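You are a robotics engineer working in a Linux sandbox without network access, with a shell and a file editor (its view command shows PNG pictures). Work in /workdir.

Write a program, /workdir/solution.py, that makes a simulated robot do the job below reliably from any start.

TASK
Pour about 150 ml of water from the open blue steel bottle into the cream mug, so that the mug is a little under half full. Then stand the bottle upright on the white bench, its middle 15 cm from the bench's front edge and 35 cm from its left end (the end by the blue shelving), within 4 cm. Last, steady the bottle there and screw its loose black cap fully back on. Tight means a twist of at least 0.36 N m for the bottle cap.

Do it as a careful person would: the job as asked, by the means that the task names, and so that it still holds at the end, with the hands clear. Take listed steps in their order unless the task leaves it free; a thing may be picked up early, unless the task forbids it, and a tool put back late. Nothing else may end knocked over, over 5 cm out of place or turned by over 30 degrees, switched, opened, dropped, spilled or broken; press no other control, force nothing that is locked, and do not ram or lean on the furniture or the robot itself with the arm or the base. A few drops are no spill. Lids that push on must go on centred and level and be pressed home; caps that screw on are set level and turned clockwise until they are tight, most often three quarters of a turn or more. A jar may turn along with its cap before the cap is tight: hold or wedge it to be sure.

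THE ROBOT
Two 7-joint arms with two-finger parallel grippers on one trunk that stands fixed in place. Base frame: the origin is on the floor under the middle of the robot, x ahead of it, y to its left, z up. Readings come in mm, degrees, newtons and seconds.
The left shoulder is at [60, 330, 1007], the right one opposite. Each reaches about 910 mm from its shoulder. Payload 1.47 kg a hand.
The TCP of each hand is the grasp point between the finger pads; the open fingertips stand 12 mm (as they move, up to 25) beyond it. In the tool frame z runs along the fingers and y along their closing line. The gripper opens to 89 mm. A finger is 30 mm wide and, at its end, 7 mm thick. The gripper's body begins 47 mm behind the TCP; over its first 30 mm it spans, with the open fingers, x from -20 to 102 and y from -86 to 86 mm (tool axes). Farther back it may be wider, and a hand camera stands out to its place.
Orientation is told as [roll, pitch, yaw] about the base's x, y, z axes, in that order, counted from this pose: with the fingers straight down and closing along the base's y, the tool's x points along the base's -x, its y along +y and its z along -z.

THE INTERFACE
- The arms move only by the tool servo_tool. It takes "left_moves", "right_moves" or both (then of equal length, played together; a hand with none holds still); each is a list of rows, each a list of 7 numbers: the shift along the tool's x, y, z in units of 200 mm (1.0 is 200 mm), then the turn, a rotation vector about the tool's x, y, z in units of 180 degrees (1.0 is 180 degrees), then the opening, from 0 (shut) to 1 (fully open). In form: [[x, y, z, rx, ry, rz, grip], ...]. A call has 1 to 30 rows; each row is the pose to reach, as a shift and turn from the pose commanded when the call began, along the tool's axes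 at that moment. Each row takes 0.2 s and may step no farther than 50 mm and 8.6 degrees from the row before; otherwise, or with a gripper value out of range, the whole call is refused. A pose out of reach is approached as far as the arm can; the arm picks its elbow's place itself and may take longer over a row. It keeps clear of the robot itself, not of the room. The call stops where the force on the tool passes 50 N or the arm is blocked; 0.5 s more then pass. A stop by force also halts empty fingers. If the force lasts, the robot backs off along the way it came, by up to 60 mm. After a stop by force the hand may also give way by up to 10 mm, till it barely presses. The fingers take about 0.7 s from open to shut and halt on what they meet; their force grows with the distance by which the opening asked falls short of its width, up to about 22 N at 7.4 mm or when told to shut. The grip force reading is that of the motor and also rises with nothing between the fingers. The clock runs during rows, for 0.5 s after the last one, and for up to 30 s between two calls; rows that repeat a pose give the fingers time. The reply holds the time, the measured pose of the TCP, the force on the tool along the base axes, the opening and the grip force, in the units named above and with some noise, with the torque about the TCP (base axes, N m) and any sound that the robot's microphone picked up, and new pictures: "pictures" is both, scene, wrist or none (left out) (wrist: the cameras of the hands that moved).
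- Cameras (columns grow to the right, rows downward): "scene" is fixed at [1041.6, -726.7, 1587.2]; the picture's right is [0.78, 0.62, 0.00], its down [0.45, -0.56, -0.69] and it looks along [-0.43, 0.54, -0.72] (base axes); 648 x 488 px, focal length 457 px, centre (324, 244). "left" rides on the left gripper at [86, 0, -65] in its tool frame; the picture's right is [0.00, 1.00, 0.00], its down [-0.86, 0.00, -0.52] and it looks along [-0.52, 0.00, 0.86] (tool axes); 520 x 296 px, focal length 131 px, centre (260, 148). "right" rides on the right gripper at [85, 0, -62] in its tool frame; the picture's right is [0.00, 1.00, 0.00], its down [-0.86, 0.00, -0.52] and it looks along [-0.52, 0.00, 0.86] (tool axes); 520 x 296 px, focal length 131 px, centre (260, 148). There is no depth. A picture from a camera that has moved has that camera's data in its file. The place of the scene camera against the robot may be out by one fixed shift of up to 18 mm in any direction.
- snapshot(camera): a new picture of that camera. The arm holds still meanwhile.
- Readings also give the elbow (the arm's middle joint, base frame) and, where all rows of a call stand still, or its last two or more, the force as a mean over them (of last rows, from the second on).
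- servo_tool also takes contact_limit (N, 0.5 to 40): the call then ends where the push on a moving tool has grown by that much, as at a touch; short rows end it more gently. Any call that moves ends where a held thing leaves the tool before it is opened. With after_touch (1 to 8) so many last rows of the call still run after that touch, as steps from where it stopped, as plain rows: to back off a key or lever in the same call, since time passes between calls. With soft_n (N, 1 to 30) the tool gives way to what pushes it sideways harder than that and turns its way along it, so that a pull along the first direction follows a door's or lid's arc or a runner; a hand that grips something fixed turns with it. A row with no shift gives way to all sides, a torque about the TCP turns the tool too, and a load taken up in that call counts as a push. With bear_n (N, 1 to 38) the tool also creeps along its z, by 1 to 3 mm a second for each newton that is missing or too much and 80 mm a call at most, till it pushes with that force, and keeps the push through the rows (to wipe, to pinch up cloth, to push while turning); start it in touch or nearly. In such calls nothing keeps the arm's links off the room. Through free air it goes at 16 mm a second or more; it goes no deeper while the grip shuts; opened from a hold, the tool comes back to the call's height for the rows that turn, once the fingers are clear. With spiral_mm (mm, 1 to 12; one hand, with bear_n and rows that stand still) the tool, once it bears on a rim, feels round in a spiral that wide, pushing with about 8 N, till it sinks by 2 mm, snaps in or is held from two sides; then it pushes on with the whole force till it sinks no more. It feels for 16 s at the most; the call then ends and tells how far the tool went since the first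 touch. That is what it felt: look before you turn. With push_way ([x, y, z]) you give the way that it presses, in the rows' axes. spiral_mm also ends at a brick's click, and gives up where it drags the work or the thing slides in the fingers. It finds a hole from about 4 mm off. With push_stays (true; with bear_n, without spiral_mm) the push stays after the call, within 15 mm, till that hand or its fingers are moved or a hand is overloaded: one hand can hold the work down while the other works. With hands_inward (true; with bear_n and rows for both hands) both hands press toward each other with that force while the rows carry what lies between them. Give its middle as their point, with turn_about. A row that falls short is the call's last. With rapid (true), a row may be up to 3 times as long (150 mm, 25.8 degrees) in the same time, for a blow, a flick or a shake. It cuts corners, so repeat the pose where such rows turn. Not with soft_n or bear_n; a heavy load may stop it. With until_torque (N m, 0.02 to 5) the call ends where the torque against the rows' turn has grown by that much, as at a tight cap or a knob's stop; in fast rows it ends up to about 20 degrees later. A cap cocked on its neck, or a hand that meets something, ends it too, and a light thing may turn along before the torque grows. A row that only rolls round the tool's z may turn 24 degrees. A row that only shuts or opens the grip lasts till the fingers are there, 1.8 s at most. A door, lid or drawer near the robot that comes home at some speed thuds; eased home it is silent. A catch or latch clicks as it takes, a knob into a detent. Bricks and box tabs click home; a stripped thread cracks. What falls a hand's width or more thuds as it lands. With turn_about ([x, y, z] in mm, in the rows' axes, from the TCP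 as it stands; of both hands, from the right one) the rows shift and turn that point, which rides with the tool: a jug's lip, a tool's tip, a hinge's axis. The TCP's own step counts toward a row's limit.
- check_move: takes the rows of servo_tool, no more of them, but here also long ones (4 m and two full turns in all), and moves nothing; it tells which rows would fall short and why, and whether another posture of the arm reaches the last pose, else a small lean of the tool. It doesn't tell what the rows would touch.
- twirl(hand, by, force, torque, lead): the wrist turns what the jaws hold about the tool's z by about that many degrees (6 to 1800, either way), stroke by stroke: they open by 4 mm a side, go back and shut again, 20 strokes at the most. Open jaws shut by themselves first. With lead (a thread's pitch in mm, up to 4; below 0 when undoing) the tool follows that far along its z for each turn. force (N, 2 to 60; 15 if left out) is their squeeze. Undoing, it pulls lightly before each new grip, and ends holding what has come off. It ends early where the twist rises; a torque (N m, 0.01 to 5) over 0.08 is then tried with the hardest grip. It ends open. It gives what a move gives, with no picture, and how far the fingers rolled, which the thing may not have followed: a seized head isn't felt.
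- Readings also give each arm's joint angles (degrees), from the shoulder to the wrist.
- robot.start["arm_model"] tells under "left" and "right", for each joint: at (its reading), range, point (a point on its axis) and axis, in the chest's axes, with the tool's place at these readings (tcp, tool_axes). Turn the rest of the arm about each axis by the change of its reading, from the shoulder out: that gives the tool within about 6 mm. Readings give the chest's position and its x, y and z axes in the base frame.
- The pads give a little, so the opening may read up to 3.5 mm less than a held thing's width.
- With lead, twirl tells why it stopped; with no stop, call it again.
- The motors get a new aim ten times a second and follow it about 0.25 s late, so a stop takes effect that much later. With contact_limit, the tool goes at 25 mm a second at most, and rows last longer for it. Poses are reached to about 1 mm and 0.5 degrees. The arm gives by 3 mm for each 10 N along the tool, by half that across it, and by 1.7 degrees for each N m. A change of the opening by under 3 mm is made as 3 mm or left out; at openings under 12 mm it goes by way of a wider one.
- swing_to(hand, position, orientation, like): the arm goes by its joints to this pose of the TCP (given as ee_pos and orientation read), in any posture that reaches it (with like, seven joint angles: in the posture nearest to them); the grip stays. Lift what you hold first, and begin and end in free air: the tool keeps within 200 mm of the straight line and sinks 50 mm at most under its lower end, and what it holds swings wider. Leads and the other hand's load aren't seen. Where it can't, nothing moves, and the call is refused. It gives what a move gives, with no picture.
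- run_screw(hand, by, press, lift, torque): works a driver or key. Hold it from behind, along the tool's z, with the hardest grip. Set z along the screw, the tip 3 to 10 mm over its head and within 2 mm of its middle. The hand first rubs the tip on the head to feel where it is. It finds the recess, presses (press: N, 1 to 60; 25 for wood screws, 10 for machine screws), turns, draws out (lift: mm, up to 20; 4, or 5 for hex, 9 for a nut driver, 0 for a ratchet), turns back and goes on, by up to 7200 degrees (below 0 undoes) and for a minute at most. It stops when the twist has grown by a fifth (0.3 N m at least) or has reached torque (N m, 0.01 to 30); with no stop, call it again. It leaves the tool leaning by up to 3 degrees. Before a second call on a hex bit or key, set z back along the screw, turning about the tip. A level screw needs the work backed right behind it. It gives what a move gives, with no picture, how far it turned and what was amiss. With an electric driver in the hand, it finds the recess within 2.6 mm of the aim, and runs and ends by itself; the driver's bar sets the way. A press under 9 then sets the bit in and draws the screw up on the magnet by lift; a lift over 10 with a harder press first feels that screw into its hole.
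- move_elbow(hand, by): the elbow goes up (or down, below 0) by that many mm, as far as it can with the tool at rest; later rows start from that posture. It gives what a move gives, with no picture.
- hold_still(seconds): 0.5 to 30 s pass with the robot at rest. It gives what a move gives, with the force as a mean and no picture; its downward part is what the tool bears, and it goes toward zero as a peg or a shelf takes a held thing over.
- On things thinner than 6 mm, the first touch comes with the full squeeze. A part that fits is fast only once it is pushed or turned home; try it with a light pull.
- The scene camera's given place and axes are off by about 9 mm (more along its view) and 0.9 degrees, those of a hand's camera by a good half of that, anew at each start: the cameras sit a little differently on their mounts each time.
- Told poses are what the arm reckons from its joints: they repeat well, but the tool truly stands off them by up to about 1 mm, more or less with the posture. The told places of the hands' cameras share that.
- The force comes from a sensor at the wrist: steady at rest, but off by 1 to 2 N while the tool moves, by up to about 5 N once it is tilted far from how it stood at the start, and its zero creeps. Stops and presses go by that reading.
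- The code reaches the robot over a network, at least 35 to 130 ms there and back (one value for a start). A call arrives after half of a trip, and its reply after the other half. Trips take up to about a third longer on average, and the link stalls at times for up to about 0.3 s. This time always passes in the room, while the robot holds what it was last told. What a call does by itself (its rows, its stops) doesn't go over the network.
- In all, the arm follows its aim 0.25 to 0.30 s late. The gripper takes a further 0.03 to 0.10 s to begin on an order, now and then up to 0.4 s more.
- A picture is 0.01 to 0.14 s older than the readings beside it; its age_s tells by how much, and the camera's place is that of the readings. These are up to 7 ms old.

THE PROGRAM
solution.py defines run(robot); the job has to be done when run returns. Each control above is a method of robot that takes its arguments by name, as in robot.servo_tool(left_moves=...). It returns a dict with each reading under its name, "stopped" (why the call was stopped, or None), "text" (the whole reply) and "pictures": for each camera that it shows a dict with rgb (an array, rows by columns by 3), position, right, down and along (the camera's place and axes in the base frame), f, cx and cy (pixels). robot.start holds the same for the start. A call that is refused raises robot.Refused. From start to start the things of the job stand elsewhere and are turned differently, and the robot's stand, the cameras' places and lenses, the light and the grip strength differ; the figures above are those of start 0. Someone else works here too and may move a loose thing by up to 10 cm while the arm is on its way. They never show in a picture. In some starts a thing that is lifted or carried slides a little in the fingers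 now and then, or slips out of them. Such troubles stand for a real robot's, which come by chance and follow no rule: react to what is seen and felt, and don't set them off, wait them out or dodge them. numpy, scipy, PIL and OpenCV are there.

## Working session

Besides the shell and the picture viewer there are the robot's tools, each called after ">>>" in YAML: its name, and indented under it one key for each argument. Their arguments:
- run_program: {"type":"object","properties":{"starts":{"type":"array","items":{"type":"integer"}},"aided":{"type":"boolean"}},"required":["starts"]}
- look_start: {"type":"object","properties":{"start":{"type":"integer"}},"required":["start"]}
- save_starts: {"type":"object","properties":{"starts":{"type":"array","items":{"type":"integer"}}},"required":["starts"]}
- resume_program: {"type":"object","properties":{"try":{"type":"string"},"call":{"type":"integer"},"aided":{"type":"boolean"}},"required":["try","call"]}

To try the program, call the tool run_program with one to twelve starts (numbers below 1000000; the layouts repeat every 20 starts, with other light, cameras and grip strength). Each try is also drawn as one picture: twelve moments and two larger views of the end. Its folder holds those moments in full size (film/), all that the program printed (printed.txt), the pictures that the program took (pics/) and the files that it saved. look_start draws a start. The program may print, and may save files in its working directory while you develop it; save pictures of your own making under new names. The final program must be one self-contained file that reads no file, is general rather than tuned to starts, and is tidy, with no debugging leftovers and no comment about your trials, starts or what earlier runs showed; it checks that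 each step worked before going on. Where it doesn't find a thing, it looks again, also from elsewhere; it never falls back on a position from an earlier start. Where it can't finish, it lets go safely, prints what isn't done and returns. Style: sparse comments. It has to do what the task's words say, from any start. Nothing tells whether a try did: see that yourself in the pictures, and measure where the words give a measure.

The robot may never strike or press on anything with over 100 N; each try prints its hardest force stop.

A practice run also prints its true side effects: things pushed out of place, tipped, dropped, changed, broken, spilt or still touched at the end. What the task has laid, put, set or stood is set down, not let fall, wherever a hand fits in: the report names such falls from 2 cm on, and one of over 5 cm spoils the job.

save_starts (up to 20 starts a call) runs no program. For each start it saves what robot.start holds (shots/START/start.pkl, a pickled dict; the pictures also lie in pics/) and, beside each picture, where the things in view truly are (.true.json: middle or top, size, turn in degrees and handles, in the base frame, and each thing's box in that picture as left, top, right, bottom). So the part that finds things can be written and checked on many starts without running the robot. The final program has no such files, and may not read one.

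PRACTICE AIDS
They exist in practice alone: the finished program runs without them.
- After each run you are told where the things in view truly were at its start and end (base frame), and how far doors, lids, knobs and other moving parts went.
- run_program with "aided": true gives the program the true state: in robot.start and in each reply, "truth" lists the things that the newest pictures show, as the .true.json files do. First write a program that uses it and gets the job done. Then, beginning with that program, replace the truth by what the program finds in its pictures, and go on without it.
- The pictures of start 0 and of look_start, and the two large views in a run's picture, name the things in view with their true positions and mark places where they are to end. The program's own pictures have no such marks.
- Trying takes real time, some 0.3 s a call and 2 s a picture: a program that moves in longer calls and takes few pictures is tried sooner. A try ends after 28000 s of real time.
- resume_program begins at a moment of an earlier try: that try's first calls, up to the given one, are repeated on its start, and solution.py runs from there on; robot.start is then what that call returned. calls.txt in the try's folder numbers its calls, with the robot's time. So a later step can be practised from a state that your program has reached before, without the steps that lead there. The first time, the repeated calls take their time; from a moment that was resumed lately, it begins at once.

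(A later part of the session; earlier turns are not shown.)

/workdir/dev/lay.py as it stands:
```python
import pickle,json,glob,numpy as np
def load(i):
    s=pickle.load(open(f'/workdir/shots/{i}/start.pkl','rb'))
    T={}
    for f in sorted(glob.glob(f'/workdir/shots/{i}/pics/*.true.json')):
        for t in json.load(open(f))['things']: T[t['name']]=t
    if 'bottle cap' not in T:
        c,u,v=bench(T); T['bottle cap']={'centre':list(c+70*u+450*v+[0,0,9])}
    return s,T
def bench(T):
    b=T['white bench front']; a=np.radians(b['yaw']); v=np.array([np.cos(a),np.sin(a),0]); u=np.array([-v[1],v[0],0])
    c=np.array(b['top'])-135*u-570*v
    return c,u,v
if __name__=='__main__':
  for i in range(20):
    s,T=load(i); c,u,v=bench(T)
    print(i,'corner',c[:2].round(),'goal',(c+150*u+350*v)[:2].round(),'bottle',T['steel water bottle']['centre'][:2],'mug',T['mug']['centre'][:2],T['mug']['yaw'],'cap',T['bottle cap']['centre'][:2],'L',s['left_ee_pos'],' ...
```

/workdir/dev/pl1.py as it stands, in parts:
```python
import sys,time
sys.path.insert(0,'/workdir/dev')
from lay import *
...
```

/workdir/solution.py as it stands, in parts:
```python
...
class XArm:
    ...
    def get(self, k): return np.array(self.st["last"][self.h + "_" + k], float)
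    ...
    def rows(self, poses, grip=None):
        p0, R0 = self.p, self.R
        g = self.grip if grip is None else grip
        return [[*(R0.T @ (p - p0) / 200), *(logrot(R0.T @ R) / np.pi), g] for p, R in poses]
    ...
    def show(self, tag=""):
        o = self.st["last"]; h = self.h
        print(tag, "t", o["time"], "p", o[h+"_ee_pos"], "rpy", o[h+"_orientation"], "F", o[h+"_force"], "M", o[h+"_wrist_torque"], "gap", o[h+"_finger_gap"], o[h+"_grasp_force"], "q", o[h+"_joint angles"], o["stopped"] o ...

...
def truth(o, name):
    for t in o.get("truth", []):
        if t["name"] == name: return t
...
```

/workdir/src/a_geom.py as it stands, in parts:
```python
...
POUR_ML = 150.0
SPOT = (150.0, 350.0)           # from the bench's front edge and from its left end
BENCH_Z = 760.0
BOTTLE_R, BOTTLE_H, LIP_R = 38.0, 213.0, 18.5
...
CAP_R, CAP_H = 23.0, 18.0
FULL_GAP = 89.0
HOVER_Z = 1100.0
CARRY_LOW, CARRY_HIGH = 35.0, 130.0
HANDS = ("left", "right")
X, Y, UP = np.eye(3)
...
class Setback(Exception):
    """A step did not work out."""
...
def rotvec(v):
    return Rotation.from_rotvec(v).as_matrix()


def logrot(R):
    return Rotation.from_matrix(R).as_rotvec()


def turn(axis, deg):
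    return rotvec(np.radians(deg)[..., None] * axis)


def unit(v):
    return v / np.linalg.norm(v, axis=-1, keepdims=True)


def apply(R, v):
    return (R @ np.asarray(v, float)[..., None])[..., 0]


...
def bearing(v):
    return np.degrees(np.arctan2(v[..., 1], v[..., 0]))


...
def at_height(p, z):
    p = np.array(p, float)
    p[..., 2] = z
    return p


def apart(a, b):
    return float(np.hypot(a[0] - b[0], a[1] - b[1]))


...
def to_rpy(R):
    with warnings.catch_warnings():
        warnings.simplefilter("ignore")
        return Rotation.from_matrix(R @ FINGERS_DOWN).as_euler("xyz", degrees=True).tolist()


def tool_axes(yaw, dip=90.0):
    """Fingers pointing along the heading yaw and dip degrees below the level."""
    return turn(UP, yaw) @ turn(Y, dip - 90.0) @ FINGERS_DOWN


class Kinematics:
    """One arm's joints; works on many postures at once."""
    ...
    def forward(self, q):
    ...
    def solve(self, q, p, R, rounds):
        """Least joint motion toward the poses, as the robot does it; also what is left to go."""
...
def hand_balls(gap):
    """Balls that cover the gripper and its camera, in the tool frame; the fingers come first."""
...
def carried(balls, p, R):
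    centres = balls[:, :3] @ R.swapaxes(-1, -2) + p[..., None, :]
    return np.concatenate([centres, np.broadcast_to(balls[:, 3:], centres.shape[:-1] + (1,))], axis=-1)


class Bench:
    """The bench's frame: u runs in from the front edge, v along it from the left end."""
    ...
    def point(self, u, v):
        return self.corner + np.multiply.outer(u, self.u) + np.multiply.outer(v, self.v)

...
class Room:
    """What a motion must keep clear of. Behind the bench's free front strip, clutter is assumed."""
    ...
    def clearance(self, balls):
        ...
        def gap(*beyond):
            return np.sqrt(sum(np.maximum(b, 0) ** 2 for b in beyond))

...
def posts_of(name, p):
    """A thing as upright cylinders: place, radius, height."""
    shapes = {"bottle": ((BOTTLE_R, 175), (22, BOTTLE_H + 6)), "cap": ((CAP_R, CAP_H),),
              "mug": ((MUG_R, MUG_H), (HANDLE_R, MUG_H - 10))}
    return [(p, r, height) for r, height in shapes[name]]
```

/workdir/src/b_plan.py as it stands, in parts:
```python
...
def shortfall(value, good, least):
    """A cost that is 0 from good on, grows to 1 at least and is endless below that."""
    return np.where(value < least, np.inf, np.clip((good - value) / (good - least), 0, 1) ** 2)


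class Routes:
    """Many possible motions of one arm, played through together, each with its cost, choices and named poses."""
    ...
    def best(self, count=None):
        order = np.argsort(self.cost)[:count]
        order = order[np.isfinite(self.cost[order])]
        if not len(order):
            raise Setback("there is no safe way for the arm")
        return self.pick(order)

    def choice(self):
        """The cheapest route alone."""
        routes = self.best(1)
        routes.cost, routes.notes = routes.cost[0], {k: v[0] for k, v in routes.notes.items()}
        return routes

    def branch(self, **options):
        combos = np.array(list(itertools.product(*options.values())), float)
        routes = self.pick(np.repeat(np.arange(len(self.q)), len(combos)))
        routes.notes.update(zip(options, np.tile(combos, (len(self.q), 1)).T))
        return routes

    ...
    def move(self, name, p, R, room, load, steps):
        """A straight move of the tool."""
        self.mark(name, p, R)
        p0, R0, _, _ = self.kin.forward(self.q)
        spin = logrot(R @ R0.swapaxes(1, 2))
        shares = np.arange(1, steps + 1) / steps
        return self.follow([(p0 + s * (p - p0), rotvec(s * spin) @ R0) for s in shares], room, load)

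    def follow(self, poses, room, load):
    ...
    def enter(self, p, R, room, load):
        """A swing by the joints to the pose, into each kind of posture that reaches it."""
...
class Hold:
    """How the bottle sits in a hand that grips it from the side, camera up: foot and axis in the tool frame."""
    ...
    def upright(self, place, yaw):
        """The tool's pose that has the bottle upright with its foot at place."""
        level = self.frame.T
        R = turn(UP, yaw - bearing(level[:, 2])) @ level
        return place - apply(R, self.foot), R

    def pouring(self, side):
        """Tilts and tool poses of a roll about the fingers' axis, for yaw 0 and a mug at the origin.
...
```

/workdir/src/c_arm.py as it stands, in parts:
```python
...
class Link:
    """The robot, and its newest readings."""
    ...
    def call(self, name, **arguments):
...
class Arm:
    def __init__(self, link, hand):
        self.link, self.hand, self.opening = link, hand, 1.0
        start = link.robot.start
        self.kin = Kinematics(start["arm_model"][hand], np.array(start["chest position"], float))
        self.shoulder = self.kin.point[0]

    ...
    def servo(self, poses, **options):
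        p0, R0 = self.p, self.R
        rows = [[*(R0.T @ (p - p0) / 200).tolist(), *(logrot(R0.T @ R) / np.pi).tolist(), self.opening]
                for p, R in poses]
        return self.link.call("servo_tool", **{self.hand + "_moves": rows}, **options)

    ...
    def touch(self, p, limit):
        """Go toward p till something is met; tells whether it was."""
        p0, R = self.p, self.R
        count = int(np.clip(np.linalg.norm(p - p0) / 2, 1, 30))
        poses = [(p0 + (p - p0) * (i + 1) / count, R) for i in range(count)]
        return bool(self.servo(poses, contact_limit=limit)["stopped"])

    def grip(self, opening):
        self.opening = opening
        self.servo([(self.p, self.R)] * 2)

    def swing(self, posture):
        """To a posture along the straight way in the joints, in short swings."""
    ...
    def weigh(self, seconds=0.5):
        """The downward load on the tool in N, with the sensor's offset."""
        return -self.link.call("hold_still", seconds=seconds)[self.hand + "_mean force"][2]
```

```bash
cd /workdir/src; cat > d_water.py <<'E'

# ---------------------------------------------------------------- the water

class Water:
    """How much has left the bottle, from weighings and from the flow that its shape allows at each tilt.

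    Each hypothesis is a first fill and a flow factor. The force sensor's zero creeps, and its
    reading jumps a little with each move; a Kalman filter follows both under every hypothesis.
    """
    EMPTY_N, N_PER_ML = 1.6, 0.00981
    FLOW = 0.35                  # ml/s at 1 mm of head over the lip
    CREEP, JUMP, NOISE = 0.015, 0.12, 0.025
    HEADS = np.arange(0.0, 36.0)

    def __init__(self, weight, time):
        fill, factor = np.meshgrid(np.arange(-150.0, 151.0, 2.0), np.linspace(-0.5, 0.5, 7))
        self.score = -0.5 * ((fill / 40) ** 2 + (factor / 0.25) ** 2).ravel()
        self.fill = (fill.ravel() + (weight - self.EMPTY_N) / self.N_PER_ML).clip(0)
        self.rate = self.FLOW * np.exp(factor.ravel())
        self.level, self.time = self.fill.copy(), time
        self.offsets = np.zeros((len(self.fill), 2))
        self.offsets[:, 0] = -self.N_PER_ML * self.level
        self.cov = np.diag([100.0, self.JUMP ** 2])

    @classmethod
    def holds(cls, tilt, heads):
        """The volume in the bottle when the water stands so many mm over its lip."""
        z = np.arange(4.0, BOTTLE_H, 2.0)
        radius = np.interp(z, (150, 188), (34.0, LIP_R))
        s, c = math.sin(math.radians(tilt)), math.cos(math.radians(tilt))
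        x = np.clip((np.asarray(heads)[..., None] - LIP_R * s + (BOTTLE_H - z) * c) / s / radius, -1, 1)
        return np.sum(radius ** 2 * (np.pi / 2 + np.arcsin(x) + x * np.sqrt(1 - x * x)), axis=-1) / 500

    def flow(self, tilt):
        return self.rate * np.interp(self.level, self.holds(tilt, self.HEADS), self.HEADS) ** 1.5

    def run(self, until, tilt, to_tilt=None):
        """Let the water run up to a time, at a steady or evenly changing tilt."""
        span = max(until - self.time, 0.0)
        count = max(1, math.ceil(span / 0.1))
        for share in (np.arange(count) + 0.5) / count:
            now = tilt if to_tilt is None else tilt + share * (to_tilt - tilt)
            self.level = (self.level - self.flow(max(now, 5.0)) * span / count).clip(0)
        self.time += span
        self.cov[0, 0] += self.CREEP ** 2 * span

    def moved(self):
        self.offsets[:, 1] = 0
        self.cov = np.diag([self.cov[0, 0], self.JUMP ** 2])

    def weighed(self, load):
        miss = load - self.N_PER_ML * self.level - self.offsets.sum(axis=1)
        spread = self.cov.sum() + self.NOISE ** 2
        gain = self.cov.sum(axis=1) / spread
        self.score -= 5 * np.log1p(miss ** 2 / spread / 9)
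        self.offsets += miss[:, None] * gain
        self.cov -= np.outer(gain, gain) * spread

    def mean(self, values):
        return float(np.average(values, weights=np.exp(self.score - self.score.max())))

    @property
    def poured(self):
        return self.mean(self.fill - self.level)

    def tilt_for(self, flow, caution):
        """The tilt that gives this flow, should there be caution deviations more water than thought."""
        level = self.mean(self.level)
        level += caution * math.sqrt(self.mean((self.level - level) ** 2))
        head = (flow / self.mean(self.rate)) ** (2 / 3)
        tilts = np.arange(116.0, 40.0, -2.0)
        return float(np.interp(level, [self.holds(t, head) for t in tilts], tilts))

E
cat > e_truth.py <<'E'

# ---------------------------------------------------------------- aided eyes (development only)
import pickle
NAMES = {"bottle": "steel water bottle", "mug": "mug", "cap": "bottle cap"}


class Eyes:
    def __init__(self, link, arms):
        self.link, self.arms, self.log, self.truth = link, arms, [], {}
        self.keep("start", link.robot.start)

    def keep(self, tag, reply):
        for t in reply.get("truth", []):
            self.truth[t["name"]] = t
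        entry = dict(tag=tag, pictures=reply["pictures"], truth=reply.get("truth", []), known=dict(self.truth),
                     state={k: v for k, v in self.link.last.items() if k not in ("pictures", "truth", "text")})
        with open("log.pkl", "ab") as f:
            pickle.dump(entry, f)
        return entry

    def look(self, camera, tag):
        return self.keep(tag, self.link.call("snapshot", camera=camera))

    def centre(self, name):
        t = self.truth.get(NAMES[name])
        return None if t is None else np.array(t["centre"], float)

    def bench(self):
        b = self.truth["white bench front"]
        bench = Bench(np.zeros(3), b["yaw"] + 90)
        return Bench(np.array(b["top"]) - 135 * bench.u - 570 * bench.v, bench.yaw)

    def find(self, name):
        c = self.centre(name)
        t = self.truth.get(NAMES[name])
        if t is None or t["tilt"] > 8 or abs(t["foot_top_z"][0] - BENCH_Z) > 6:
            print("not standing", t)
            return None
        return at_height(c, BENCH_Z)

    def in_hand(self, name, arm):
        c = arm.R.T @ (self.centre(name) - arm.p)
        print("   in hand", name, c.round(1), "tilt", self.truth[NAMES[name]]["tilt"], "gap", arm.gap)
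        return c

E
cat > f_job.py <<'E'

# ---------------------------------------------------------------- the job

GRIP_HEIGHT, STEADY_HEIGHT, STAND_OFF = 118.0, 90.0, 85.0
CAP_GRIP_Z = 26.5               # TCP over the cap's lower edge
SEATED_DEPTH = 11.5
OPEN_HAND = hand_balls(FULL_GAP)
CAP_HAND = np.vstack([hand_balls(2 * CAP_R + 20), (0, 0, 12, 24)])


def note(*words):
    print(*[np.round(w, 1) if isinstance(w, (np.ndarray, float)) else w for w in words])


class Job:
    def __init__(self, robot):
        self.link = Link(robot)
        self.arms = [Arm(self.link, hand) for hand in HANDS]
        self.eyes = Eyes(self.link, self.arms)
        self.bench, self.places = None, {}
        self.poured, self.hold, self.weight = 0.0, None, None

    @property
    def time(self):
        return self.link.last["time"]

    @property
    def spot(self):
        return self.bench.point(*SPOT)

    def other(self, arm):
        return self.arms[arm is self.arms[0]]

    def room(self, arm, *without, alone=False):
        posts = [post for name, p in self.places.items() if name not in without for post in posts_of(name, p)]
        balls = self.other(arm).balls()
        return Room(self.bench, posts, balls[:1] if alone else balls)

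    # ---- free motion

    def rise(self, arm):
        if arm.p[2] < HOVER_Z - 10:
            arm.move(at_height(arm.p, HOVER_Z))

    def go(self, arm, plan):
        arm.swing(plan["posture"])
        arm.move(*plan.pose("entry"))

    def park(self, arm):
        place = arm.shoulder + (300, 120 * np.sign(arm.shoulder[1]), 170)
        if apart(arm.p, place) > 20:
            routes = arm.routes().branch(yaw=(-60, -20, 20, 60))
            self.go(arm, routes.enter(place, tool_axes(routes["yaw"]), self.room(arm), OPEN_HAND).choice())

    # ---- looking round

    def tour(self, arm, centre):
        """Pictures from several sides and heights round a place."""
        out = float(bearing(centre - arm.shoulder))
        stops = [((-20, 0, 40), 0, 75), ((20, 60, 0), -40, 90), ((30, -50, 50), -20, 65), ((-10, -60, -10), 40, 85),
                 ((20, 50, 20), 25, 70)]
        poses = [(centre + turn(UP, out) @ shift, tool_axes(out + yaw, dip)) for shift, yaw, dip in stops]
        room = self.room(arm)
        routes = arm.routes().enter(*poses[0], room, OPEN_HAND)
        for pose in poses[1:]:
            routes = routes.move("stop", *pose, room, OPEN_HAND, 4)
        self.go(arm, routes.choice())
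        views = []
        for pose in poses:
            arm.move(*pose, mm=38, deg=6.5)
            views.append(self.eyes.look(arm.hand, "tour"))
        return views

    def survey(self):
        centres = [at_height(arm.p + 130 * unit(arm.p - arm.shoulder), HOVER_Z) for arm in self.arms]
        for arm, centre in zip(self.arms, centres):
            self.park(self.other(arm))
            self.tour(arm, centre)
        self.eyes.look("scene", "survey")
        self.bench = self.eyes.bench()
        self.places = {name: self.eyes.find(name) for name in NAMES}
        note("survey", self.time, *self.places.values())

    # ---- routes

    def to_bottle(self, routes, arm, hold, alone=False):
        bottle = self.places["bottle"]
        room, near = self.room(arm, alone=alone), self.room(arm, "bottle", alone=alone)
        routes = routes.branch(grasp=bearing(bottle - arm.shoulder) + np.arange(-120, 121, 15))
        p, R = hold.upright(bottle, routes["grasp"])
        routes = routes.enter(at_height(p - STAND_OFF * R[..., 2], HOVER_Z), R, room, OPEN_HAND)
        p, R = routes.pose("entry")
        routes = routes.move("before", at_height(p, BENCH_Z - hold.foot[0]), R, room, OPEN_HAND, 5)
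        return routes.move("grasp", *hold.upright(bottle, routes["grasp"]), near, OPEN_HAND, 2).best(60)

    def carry(self, routes, name, place, yaw, hold, room, steps):
        """Up to one of two heights, and across at that height."""
        routes.notes.update({name + " to": np.broadcast_to(place, (len(routes.q), 3)), name + " yaw": yaw})
        routes = routes.branch(height=(CARRY_LOW, CARRY_HIGH))
        routes.cost += 0.2 * (routes["height"] > CARRY_LOW)
        p, R, _, _ = routes.kin.forward(routes.q)
        foot = at_height(p + R @ hold.foot, BENCH_Z + routes["height"])
        routes = routes.move(name + " lift", *hold.upright(foot, bearing(R[..., 2])), room, hold.balls, 1)
        foot = at_height(routes[name + " to"], BENCH_Z + routes["height"])
        return routes.move(name, *hold.upright(foot, routes[name + " yaw"]), room, hold.balls, steps)

    def to_mug(self, routes, arm, hold, alone=False):
        room, mug = self.room(arm, "bottle", alone=alone), self.places["mug"]
        routes = routes.branch(side=(-1, 1), swivel=np.arange(-90, 91, 22.5))
        routes.notes["yaw"] = bearing(routes.kin.forward(routes.q)[1][..., 2]) + routes["swivel"]
        tilts, places, axes = (np.array(both) for both in zip(hold.pouring(-1), hold.pouring(1)))

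        def pose(routes, i):
            side, about = (routes["side"] > 0).astype(int), turn(UP, routes["yaw"])
            return mug + apply(about, places[side, i]), about @ axes[side, i]

        p, R = pose(routes, 0)
        routes = self.carry(routes, "beside", p + R @ hold.foot, routes["yaw"], hold, room, 7).best(400)
        routes = routes.move("ready", *pose(routes, 0), room, hold.balls, 1)
        routes.notes["upright"] = routes.q
        routes = routes.follow([pose(routes, i) for i in range(10, 101, 10)], room, hold.balls).best(40)
        routes.q = routes["upright"]
        return routes

    def to_spot(self, routes, arm, hold, alone=False):
        room = self.room(arm, "bottle", alone=alone)
        routes = routes.branch(stand=bearing(self.spot - arm.shoulder) + np.arange(-75, 76, 15))
        routes = self.carry(routes, "over", self.spot, routes["stand"], hold, room, 9).best(80)
        routes = routes.move("down", *hold.upright(self.spot, routes["stand"]), room, OPEN_HAND, 1)
        p, R = routes.pose("down")
        routes = routes.move("away", p - STAND_OFF * R[..., 2], R, room, OPEN_HAND, 2)
        p, R = routes.pose("away")
        return routes.move("up", at_height(p, HOVER_Z), R, room, OPEN_HAND, 4)

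    def to_cap(self, routes, arm, alone=False):
        cap, room = self.places["cap"], self.room(arm, "cap", alone=alone)
        routes = routes.branch(yaw=np.arange(-180, 180, 20))
        above = cap + 0.25 * (at_height(arm.shoulder, BENCH_Z) - cap)
        routes = routes.enter(at_height(above, HOVER_Z), tool_axes(routes["yaw"]), room, CAP_HAND)
        routes = routes.move("above", cap + 265 * UP, tool_axes(routes["yaw"]), room, CAP_HAND, 3)
        routes.notes["aloft"] = routes.q
        routes = routes.move("cap", cap + (CAP_GRIP_Z + 10) * UP, tool_axes(routes["yaw"]), room, CAP_HAND, 6)
        routes.q = routes["aloft"]
        return routes.best(40)

    def to_neck(self, routes, arm, alone=False):
        neck, room = self.places["bottle"] + BOTTLE_H * UP, self.room(arm, "cap", "bottle", alone=alone)
        routes = routes.branch(swivel=np.arange(-120, 121, 30))
        routes.notes["yaw"] = bearing(-routes.kin.forward(routes.q)[1][..., 0]) + routes["swivel"]
        aside = neck + 190 * unit(at_height(arm.shoulder - neck, 0)) + 100 * UP
        routes = routes.move("aside", aside, tool_axes(routes["yaw"]), room, CAP_HAND, 8)
        routes = routes.move("neck", neck + (CAP_GRIP_Z + 12) * UP, tool_axes(routes["yaw"]), room, CAP_HAND, 4)
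        routes.cost += 0.3 * shortfall(175 - np.abs(routes.q[:, 6]), 110, 0)
        return routes

    def cheapest(self, plan_of):
        plans = []
        for arm in self.arms:
            try:
                plans.append((plan_of(arm), arm))
            except Setback:
                continue
        note("   costs", [(arm.hand, round(float(plan.cost), 2)) for plan, arm in plans])
        if not plans:
            raise Setback("neither arm has a safe way")
        return min(plans, key=lambda pair: pair[0].cost)

    # ---- the bottle

    def grip_bottle(self, arm, plan, hold):
        """Come up to the bottle in steps, looking at each, and shut the fingers. Returns the empty hand's load."""
        arm.grip(1.0)
        self.go(arm, plan)
        self.eyes.look(arm.hand, "hover")
        self.expect("bottle", 25)
        loads = []
        for back in (STAND_OFF, 55, 28, 0):
            p, R = hold.upright(self.places["bottle"], plan["grasp"])
            arm.move(p - back * R[:, 2], R, mm=30 if back == STAND_OFF else 12)
            loads.append(arm.weigh())
            self.eyes.look(arm.hand, f"approach {back:.0f}")
            self.expect("bottle", 25 if back == STAND_OFF else 6)
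        arm.grip(0.0)
        if abs(arm.gap - 2 * BOTTLE_R + 1.5) > 4:
            raise Setback("the fingers missed the bottle")
        return np.mean(loads)

    def expect(self, name, within):
        place = self.eyes.find(name)
        if place is None:
            raise Setback(f"the {name} is not in sight")
        shift, self.places[name] = apart(place, self.places[name]), place
        if shift > within:
            note("   MOVED", name, shift, self.time)
            raise Setback(f"the {name} has moved")

    def take_bottle(self, to_pour):
        hold = Hold((-GRIP_HEIGHT, 0, 0))

        def plan_of(arm, alone=True):
            routes = self.to_bottle(arm.routes(), arm, hold, alone)
            if to_pour:
                routes = self.to_mug(routes, arm, hold, alone)
            return self.to_spot(routes, arm, hold, alone).choice()

        arm = self.cheapest(plan_of)[1]
        self.park(self.other(arm))
        plan = plan_of(arm, False)
        note("take", arm.hand, plan.cost, plan["grasp"], plan["posture"])
        tare = self.grip_bottle(arm, plan, hold)
        self.hold = hold
        loads = []
        for step in (12, 8, 8):
            arm.move(arm.p + step * UP, mm=10)
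            loads.append(arm.weigh())
        self.weight = np.mean(loads) - tare
        note("weight", round(self.weight, 2) * 100, loads, tare)
        self.check_hold(arm)
        return arm

    def check_hold(self, arm):
        self.eyes.look(arm.hand, "held")
        c = self.eyes.in_hand("bottle", arm)
        if abs(arm.gap - 2 * BOTTLE_R + 1.5) > 4:
            raise Setback("the bottle has left the hand")
        self.hold = Hold(c - X * BOTTLE_H / 2)

    def bring_to_mug(self, arm):
        for _ in range(3):
            plan = self.to_spot(self.to_mug(arm.routes(), arm, self.hold), arm, self.hold).choice()
            note("to mug", plan.cost, plan["side"], plan["yaw"], plan.pose("beside")[0])
            for name in ("beside lift", "beside", "ready"):
                arm.move(*plan.pose(name), mm=20, deg=4)
            self.check_hold(arm)
            try:
                self.expect("mug", 12)
                return plan
            except Setback:
                continue
        raise Setback("the mug does not stay in sight")

    def pour(self, arm):
        plan = self.bring_to_mug(arm)
        tilts, places, axes = self.hold.pouring(plan["side"])
        about, mug = turn(UP, plan["yaw"]), self.places["mug"]
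        water, wanted, before = Water(self.weight, self.time), POUR_ML - self.poured, self.poured
        record = []

        def tilt():
            return math.degrees(math.acos((arm.R @ self.hold.axis)[2]))

        def pose(angle):
            at = np.interp(angle, tilts, np.arange(len(tilts)))
            i = min(int(at), len(tilts) - 2)
            R = axes[i] @ turn(UP, plan["side"] * (at - i))
            return mug + about @ (places[i] + (at - i) * (places[i + 1] - places[i])), about @ R

        def tip_to(angle, pace):
            start = tilt()
            steps = np.linspace(start, angle, math.ceil(abs(angle - start) / pace + 1e-6) + 1)[1:]
            try:
                arm.follow([pose(a) for a in steps])
            finally:
                water.run(self.time - 0.25 - 0.2 * len(steps), start)
                water.run(self.time - 0.25, start, tilt())
                water.moved()
                record.append(("move", self.time, start, tilt(), len(steps)))
                self.poured = before + water.poured

        def weigh():
            load = arm.weigh()
            water.run(self.time - 0.25, tilt())
            water.weighed(load)
            record.append(("weigh", self.time, tilt(), load, water.poured))

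        tip_to(40, 4)
        self.eyes.look(arm.hand, "tilted"); self.eyes.in_hand("bottle", arm)
        rest = water.tilt_for(0, 3) - 4
        tip_to(rest, 3)
        self.eyes.look(arm.hand, "tilted"); self.eyes.in_hand("bottle", arm)
        for _ in range(3):
            for nudge in (-1, 1):
                weigh()
                tip_to(tilt() + nudge, 3)
            if wanted - water.poured < 6:
                break
            for _ in range(60):
                weigh()
                flow, missing = water.mean(water.flow(tilt())), wanted - water.poured
                if missing < 0.9 * flow + 1 or tilt() > 112:
                    break
                step = water.tilt_for(np.clip(missing / 2.5, 5, 14), 1) - tilt()
                if step > 0.9 and (record[-2][0] == "weigh" or flow < 2):
                    tip_to(tilt() + min(step, 3.5), 4)
            tip_to(min(tilt(), water.tilt_for(0, 0)) - 8, 4)
            for nudge in (-1, 1):
                weigh()
                tip_to(tilt() + nudge, 3)
        self.eyes.look(arm.hand, "tilted"); self.eyes.in_hand("bottle", arm)
        for i in range(6):
            weigh(); tip_to(tilt() + (-1) ** (i + 1), 3)
        tip_to(0, 4)
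        pickle.dump(dict(weight=self.weight, record=record, hand=arm.hand, side=plan["side"]), open("pour.pkl", "wb"))
        note("poured", self.poured, "fill", water.mean(water.fill), "prior", (self.weight - 1.6) / 0.00981,
             "rate", 100 * water.mean(water.rate), self.time)
        self.weight -= water.poured * Water.N_PER_ML
        self.check_hold(arm)

    def stand_bottle(self, arm):
        plan = self.to_spot(arm.routes(), arm, self.hold).choice()
        note("to spot", plan.cost, plan["stand"], plan.pose("over")[0])
        arm.move(*plan.pose("over lift"), mm=20, deg=4)
        arm.move(*plan.pose("over"), mm=20, deg=4)
        self.check_hold(arm)
        p, R = self.hold.upright(self.spot, plan["stand"])
        arm.move(p + 20 * UP, R, mm=15)
        self.set_down(arm, p)

    def set_down(self, arm, p):
        if not arm.touch(p - 15 * UP, 3):
            raise Setback("the bottle did not meet the bench")
        note("down", arm.p - p, self.time)
        self.places["bottle"] = at_height(arm.p + arm.R @ self.hold.foot, BENCH_Z)
        self.let_go(arm)
        self.eyes.look(arm.hand, "stood")
        self.rise(arm)
        self.expect("bottle", 15)

    def let_go(self, arm):
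        arm.grip(1.0)
        self.hold = None
        arm.move(arm.p - STAND_OFF * arm.R[:, 2], mm=15)

    # ---- the cap

    def take_cap(self):
        steady = Hold((-STEADY_HEIGHT, 0, 0))

        def plan_of(arm, alone=True):
            plan = self.to_neck(self.to_cap(arm.routes(), arm, alone), arm, alone).choice()
            if alone:
                plan.cost += self.to_bottle(self.other(arm).routes(), self.other(arm), steady, True).choice().cost
            return plan

        arm = self.cheapest(plan_of)[1]
        self.park(self.other(arm))
        plan = plan_of(arm, False)
        note("cap", arm.hand, plan.cost, plan["posture"])
        arm.grip(0.75)
        self.go(arm, plan)
        R = plan.pose("cap")[1]
        for height in (265, 130, 65, CAP_GRIP_Z):
            arm.move(self.places["cap"] + height * UP, R, mm=30 if height > 100 else 15)
            self.eyes.look(arm.hand, f"cap {height:.0f}")
            self.expect("cap", 20 if height > 60 else 4)
        arm.grip(0.0)
        if abs(arm.gap - 2 * CAP_R + 0.5) > 3:
            raise Setback("the fingers missed the cap")
        arm.move(arm.p + 30 * UP, mm=15)
        self.eyes.look(arm.hand, "cap held"); self.eyes.in_hand("cap", arm)
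        arm.move(*plan.pose("above"))
        arm.move(*plan.pose("aside"))
        self.eyes.look(arm.hand, "cap held"); self.eyes.in_hand("cap", arm)
        return arm, plan

    def screw_cap(self, arm, plan):
        other, steady = self.other(arm), Hold((-STEADY_HEIGHT, 0, 0))
        del self.places["cap"]
        way = self.to_bottle(other.routes(), other, steady).choice()
        note("steady", way.cost, way["grasp"], way["posture"])
        self.grip_bottle(other, way, steady)
        self.eyes.look(other.hand, "steadied")
        R = plan.pose("neck")[1]
        neck = self.eyes.find("bottle") + BOTTLE_H * UP
        arm.move(neck + 90 * UP + 50 * R[:, 0], R)
        self.eyes.look(arm.hand, "neck far")
        arm.move(neck + 45 * UP + 45 * R[:, 0], R)
        self.eyes.look(arm.hand, "neck near")
        c = self.eyes.in_hand("cap", arm) + CAP_H / 2 * UP
        target = neck - R @ c
        arm.move(target + 12 * UP, R, mm=15)
        arm.move(target + 4 * UP, R, mm=5)
        self.eyes.look(arm.hand, "neck over"); self.eyes.look(other.hand, "neck over side")
        still = [(arm.p, arm.R)] * 12
        arm.servo(still, bear_n=6)
        note("pressed", arm.p - target, self.time)
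        if target[2] - arm.p[2] < 7:
            arm.move(target + 3 * UP, R, mm=5)
            reply = arm.servo([(arm.p, arm.R)] * 12, bear_n=6, spiral_mm=5)
            note("spiral", arm.p - target, reply["stopped"], self.time)
        self.eyes.look(other.hand, "seated side")
        for _ in range(2):
            reply = self.link.call("twirl", hand=arm.hand, by=720, force=20, torque=0.58, lead=4)
            note("twirl", arm.p - target, reply["stopped"], reply.get("fingers rolled"), reply.get("strokes"), arm.gap,
                 reply.get("sound"), self.time)
        self.eyes.look(other.hand, "tight side")
        arm.opening = arm.gap / FULL_GAP
        arm.move(arm.p + 25 * UP, mm=12)
        arm.move(*plan.pose("aside"))
        self.eyes.look(other.hand, "free side")
        self.let_go(other)
        self.eyes.look(other.hand, "done")
        self.rise(other)
        self.eyes.look("scene", "done")
        note("end", self.eyes.truth["bottle cap"], self.time)

    def recover(self):
        for arm in self.arms:
            if arm.p[2] < HOVER_Z - 10:
                self.eyes.look(arm.hand, "recover")
                if abs(arm.R[2, 2]) < 0.5:
                    self.let_go(arm)
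                    self.eyes.look(arm.hand, "recover")
                self.rise(arm)
                self.eyes.look(arm.hand, "recover")
            arm.grip(1.0)
        self.eyes.look("scene", "recover")
        self.places = {name: self.eyes.find(name) for name in NAMES}
        note("now", *self.places.values())
        if any(p is None for p in self.places.values()):
            raise RuntimeError("lost")

    def do(self):
        self.survey()
        stood = False
        for _ in range(5):
            try:
                if not stood:
                    arm = self.take_bottle(self.poured < 135)
                    if self.poured < 135:
                        self.pour(arm)
                    self.stand_bottle(arm)
                    stood = True
                self.screw_cap(*self.take_cap())
                return
            except Setback as setback:
                note("SETBACK", setback, self.time)
                self.recover()


def run(robot):
    Job(robot).do()
E
cat > mk.sh <<'E'
#!/bin/bash
cd /workdir/src; cat a_geom.py b_plan.py c_arm.py d_water.py e_truth.py f_job.py > ../solution.py
E
chmod +x mk.sh; ./mk.sh
cat > /workdir/dev/fake.py <<'E'
"""kinematic stand-in for the robot, to test planning offline"""
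import sys,time,os
sys.path.insert(0,'/workdir/dev')
from lay import *
os.chdir('/tmp')
exec(open('/workdir/solution.py').read())
np.set_printoptions(precision=1,suppress=True,linewidth=200)
class Fake:
    class Refused(Exception): pass
    def __init__(s,i,T=None):
        st,T0=load(i); s.T=T or T0; s.start=dict(st); s.t=0
        for t in s.T.values(): t.setdefault('tilt',0); t.setdefault('foot_top_z',[760,0])
        s.T['bottle cap']['name']='bottle cap'
        s.start['truth']=list(s.T.values())
        s.k={h:Kinematics(st['arm_model'][h],np.array(st['chest position'])) for h in HANDS}
        s.q={h:np.array([st[h+'_joint angles']]) for h in HANDS}; s.gap={h:89 for h in HANDS}; s.held={}; s.V=340
    def pose(s,h):
        p,R,_,_=s.k[h].forward(s.q[h]); return p[0],R[0]
    def reply(s,**kw):
        o=dict(time=s.t,stopped=None,pictures={})
        for h in HANDS:
            p,R=s.pose(h)
            o.update({h+'_ee_pos':p,h+'_orientation':to_rpy(R),h+'_finger_gap':s.gap[h],h+'_joint angles':s.q[h][0],h+'_mean force':[0,0,0]})
            if h in s.held:
                n,c=s.held[h]; s.T[n]['centre']=list(p+R@c)
                if 'water' in n:
                    th=np.degrees(np.arccos(np.clip(R[2,0],-1,1)))
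                    if th>20: s.V-=0.6*0.35*np.interp(s.V,Water.holds(th,Water.HEADS),Water.HEADS)**1.5
                    o[h+'_mean force']=[0,0,-1.6-s.V*.00981]
        o['truth']=[dict(t) for t in s.T.values()]; o.update(kw); return o
    def servo_tool(s,left_moves=None,right_moves=None,**kw):
        h='left' if left_moves else 'right'; rows=np.array(left_moves or right_moves); p0,R0=s.pose(h)
        d=np.diff(np.vstack([np.zeros(7),rows]),axis=0)
        assert np.linalg.norm(d[:,:3],axis=1).max()<=0.25 and len(rows)<=30
        Rs=rotvec(np.vstack([np.zeros(3),rows[:,3:6]])*np.pi); assert np.degrees(np.linalg.norm(logrot(Rs[1:]@Rs[:-1].swapaxes(1,2)),axis=1)).max()<8.6
        if 'contact_limit' in kw: rows=rows[:int(len(rows)*.57)]
        if 'bear_n' in kw: rows[:,2]+=15/200
        for r in rows:
            q,m=s.k[h].solve(s.q[h],(p0+R0@r[:3]*200)[None],(R0@rotvec(r[3:6]*np.pi))[None],4); s.q[h]=np.clip(q,s.k[h].low,s.k[h].high); s.t+=.2
        s.t+=.5; g=rows[-1,6]*89; p,R=s.pose(h)
        if g>50: s.held.pop(h,None)
        for n,w in(('bottle cap',45.6),('steel water bottle',74.5)):
            c=R.T@(np.array(s.T[n]['centre'])-p)
            if g<w and np.linalg.norm(c)<30 and h not in s.held: s.held[h]=(n,c)
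        s.gap[h]=(45.6 if 'cap' in s.held[h][0] else 74.5) if h in s.held else g
        return s.reply(stopped='touch' if 'contact_limit' in kw else None)
    def swing_to(s,hand,position,orientation,like): s.q[hand]=np.array([like]); s.t+=2; return s.reply()
    def hold_still(s,seconds): s.t+=seconds; return s.reply()
    def snapshot(s,camera): return s.reply()
    def twirl(s,hand,**kw): s.held.pop(hand,None); s.gap[hand]=68; return s.reply()
if __name__=='__main__':
  for i in map(int,sys.argv[1:]):
    print('=====',i); t=time.time(); f=Fake(i)
    try: run(f)
    except Exception as e:
        import traceback; traceback.print_exc()
    print('V',f.V,'real',time.time()-t); os.remove('/tmp/log.pkl')
E
cd /workdir/dev; OMP_NUM_THREADS=1 python3 fake.py 0 16
```

```text
===== 0
V 340 real 0.06120896339416504
===== 16
V 340 real 0.03628373146057129Traceback (most recent call last):
  File "/workdir/dev/fake.py", line 54, in <module>
    try: run(f)
         ~~~^^^
  File "<string>", line 1011, in run
  File "<string>", line 993, in do
  File "<string>", line 647, in survey
  File "<string>", line 635, in tour
  File "<string>", line 271, in move
  File "<string>", line 282, in follow
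  File "<string>", line 236, in best
Setback: there is no safe way for the arm
Traceback (most recent call last):
  File "/workdir/dev/fake.py", line 54, in <module>
    try: run(f)
         ~~~^^^
  File "<string>", line 1011, in run
  File "<string>", line 993, in do
  File "<string>", line 647, in survey
  File "<string>", line 633, in tour
  File "<string>", line 301, in enter
  File "<string>", line 236, in best
Setback: there is no safe way for the arm
```

```bash
cd /workdir/dev; cat > dbg.py <<'E'
from fake import *
import fake
old=Routes.strain
def strain(self,q,room,load):
    p, R, links = self.kin.links(q)
    margin = np.minimum(q - self.kin.low, self.kin.high - q).min(axis=1)
    span = np.linalg.norm(links[:, 2, :3] - self.kin.point[1], axis=1)
    folded = np.linalg.norm(p - 60 * R[..., 2] - links[:, 0, :3], axis=1)
    c=old(self,q,room,load); i=np.argmin(c)
    print(len(q),np.isfinite(c).sum(),'p',p[i],'q',q[i],'margin %.0f span %.0f fold %.0f arm %.0f hand %.0f'%(margin[i],span[i],folded[i],room.clearance(links[:,1:])[i],room.clearance(carried(load,p,R))[i]))
    return c
Routes.strain=strain
try: run(Fake(int(sys.argv[1])))
except Exception as e: print(repr(e))
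E
python3 dbg.py 0 | tail -12; python3 dbg.py 16 | tail -4
```

```text
84 43 p [ 360.1 -450.1 1176.8] q [-89.4 -39.8  38.5 105.   24.6 106.6 149.4] margin 26 span 491 fold 362 arm 101 hand 192
21 12 p [ 448.9  106.5 1140. ] q [ 104.1  -35.3  -51.8  108.5  -33.6   81.1 -153.9] margin 21 span 477 fold 443 arm 149 hand 153
8 5 p [ 465.1  114.6 1130. ] q [ 109.4  -34.4  -58.8  104.5  -32.5   83.6 -166.6] margin 8 span 492 fold 445 arm 149 hand 143
8 0 p [ 481.2  122.6 1120. ] q [ 115.8  -33.5  -66.4   99.9  -32.    86.8 -179. ] margin -4 span 509 fold 446 arm 149 hand 133
8 0 p [ 497.4  130.6 1110. ] q [ 123.4  -33.3  -74.5   94.8  -32.3   90.6 -190.9] margin -16 span 526 fold 447 arm 148 hand 124
8 0 p [ 513.5  138.6 1100. ] q [ 131.7  -34.3  -82.2   89.3  -34.1   95.  -202.1] margin -27 span 544 fold 448 arm 146 hand 115
Setback('there is no safe way for the arm')
84 44 p [ 359.9 -449.8 1177.2] q [-89.4 -39.8  38.5 105.   24.6 106.6 149.4] margin 26 span 491 fold 362 arm 93 hand 192
21 4 p [ 256.   -11.4 1014.2] q [  2.8  26.6  86.3 103.2 140.  -76.4  44.9] margin 19 span 497 fold 338 arm 50 hand 21
Setback('there is no safe way for the arm')
```

```bash
cd /workdir/src; python3 - <<'E'
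s=open('f_job.py').read()
s=s.replace("""        stops = [((-20, 0, 40), 0, 75), ((20, 60, 0), -40, 90), ((30, -50, 50), -20, 65), ((-10, -60, -10), 40, 85),
                 ((20, 50, 20), 25, 70)]""","""        stops = [((-20, 0, 60), 110, 100), ((30, 60, 0), 140, 125), ((30, -50, 50), 180, 135),
                 ((-10, -60, -10), 215, 105), ((20, 50, 20), 250, 115)]""")
s=s.replace("branch(yaw=(-60, -20, 20, 60))","branch(yaw=range(0, 360, 45))")
open('f_job.py','w').write(s)
E
./mk.sh; cd ../dev;  OMP_NUM_THREADS=1 python3 fake.py 0 16 2>&1
```

```text
===== 0
survey 46.2 [591. -17. 760.] [ 576. -208.  760.] [570. 100. 760.]
   costs [('left', 0.49), ('right', 0.8)]
take left 0.5 26.8 [  21.5   31.9   55.5  102.  -107.7  111.2  120.3]
weight 494.0 [4.9354, 4.9354, 4.9354] 0.0
   in hand bottle [-12.   0.  -0.] tilt 0 gap 74.5
to mug 0.2 1.0 4.3 [565.5 -69.9 913.5]
   in hand bottle [-12.   0.  -0.] tilt 0 gap 74.5
   in hand bottle [-12.   0.   0.] tilt 0 gap 74.5
   in hand bottle [-12.   0.   0.] tilt 0 gap 74.5
   in hand bottle [-12.   0.   0.] tilt 0 gap 74.5
poured 147.5 fill 348.2 prior 340.0 rate 37.4 120.8
   in hand bottle [-12.   0.   0.] tilt 0 gap 74.5
to spot 0.1 47.6 [650.  200.  913.5]
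   in hand bottle [-12.   0.   0.] tilt 0 gap 74.5
down [-0.   0.   1.5] 129.0
   costs []
SETBACK neither arm has a safe way 134.5
now [650. 200. 760.] [ 576. -208.  760.] [570. 100. 760.]
   costs []
SETBACK neither arm has a safe way 136.3
now [650. 200. 760.] [ 576. -208.  760.] [570. 100. 760.]
   costs []
SETBACK neither arm has a safe way 138.1
now [650. 200. 760.] [ 576. -208.  760.] [570. 100. 760.]
   costs []
SETBACK neither arm has a safe way 139.9
now [650. 200. 760.] [ 576. -208.  760.] [570. 100. 760.]
   costs []
SETBACK neither arm has a safe way 141.7
now [650. 200. 760.] [ 576. -208.  760.] [570. 100. 760.]
V 192.50198765853136 real 5.919554233551025
===== 16
survey 34.2 [ 334. -383.  760.] [ 142. -794.  760.] [ 438. -297.  760.]
   costs [('right', 0.85)]
take right 0.8 -131.0 [ 63.6  32.4 -47.3  95.5 -36.2 133.3 127.5]
weight 494.0 [4.9354, 4.9354, 4.9354] 0.0
   in hand bottle [-12.   0.   0.] tilt 0 gap 74.5
to mug 0.4 -1.0 -153.5 [  80.2 -670.1  913.5]
   in hand bottle [-12.   0.   0.] tilt 0 gap 74.5
   in hand bottle [-12.  -0.  -0.] tilt 0 gap 74.5
   in hand bottle [-12.  -0.  -0.] tilt 0 gap 74.5
   in hand bottle [-12.  -0.  -0.] tilt 0 gap 74.5
poured 147.5 fill 348.2 prior 340.0 rate 37.4 113.5
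   in hand bottle [-12.  -0.  -0.] tilt 0 gap 74.5
to spot 0.1 -69.7 [ 566.2 -283.   913.5]
   in hand bottle [-12.  -0.  -0.] tilt 0 gap 74.5
down [-0.  -0.   1.5] 126.6
   costs []
SETBACK neither arm has a safe way 132.1
now [ 566.2 -283.   760. ] [ 142. -794.  760.] [ 438. -297.  760.]
   costs []
SETBACK neither arm has a safe way 133.9
now [ 566.2 -283.   760. ] [ 142. -794.  760.] [ 438. -297.  760.]
   costs []
SETBACK neither arm has a safe way 135.7
now [ 566.2 -283.   760. ] [ 142. -794.  760.] [ 438. -297.  760.]
   costs []
SETBACK neither arm has a safe way 137.5
now [ 566.2 -283.   760. ] [ 142. -794.  760.] [ 438. -297.  760.]
   costs []
SETBACK neither arm has a safe way 139.3
now [ 566.2 -283.   760. ] [ 142. -794.  760.] [ 438. -297.  760.]
V 192.50198765858622 real 4.331130504608154
```

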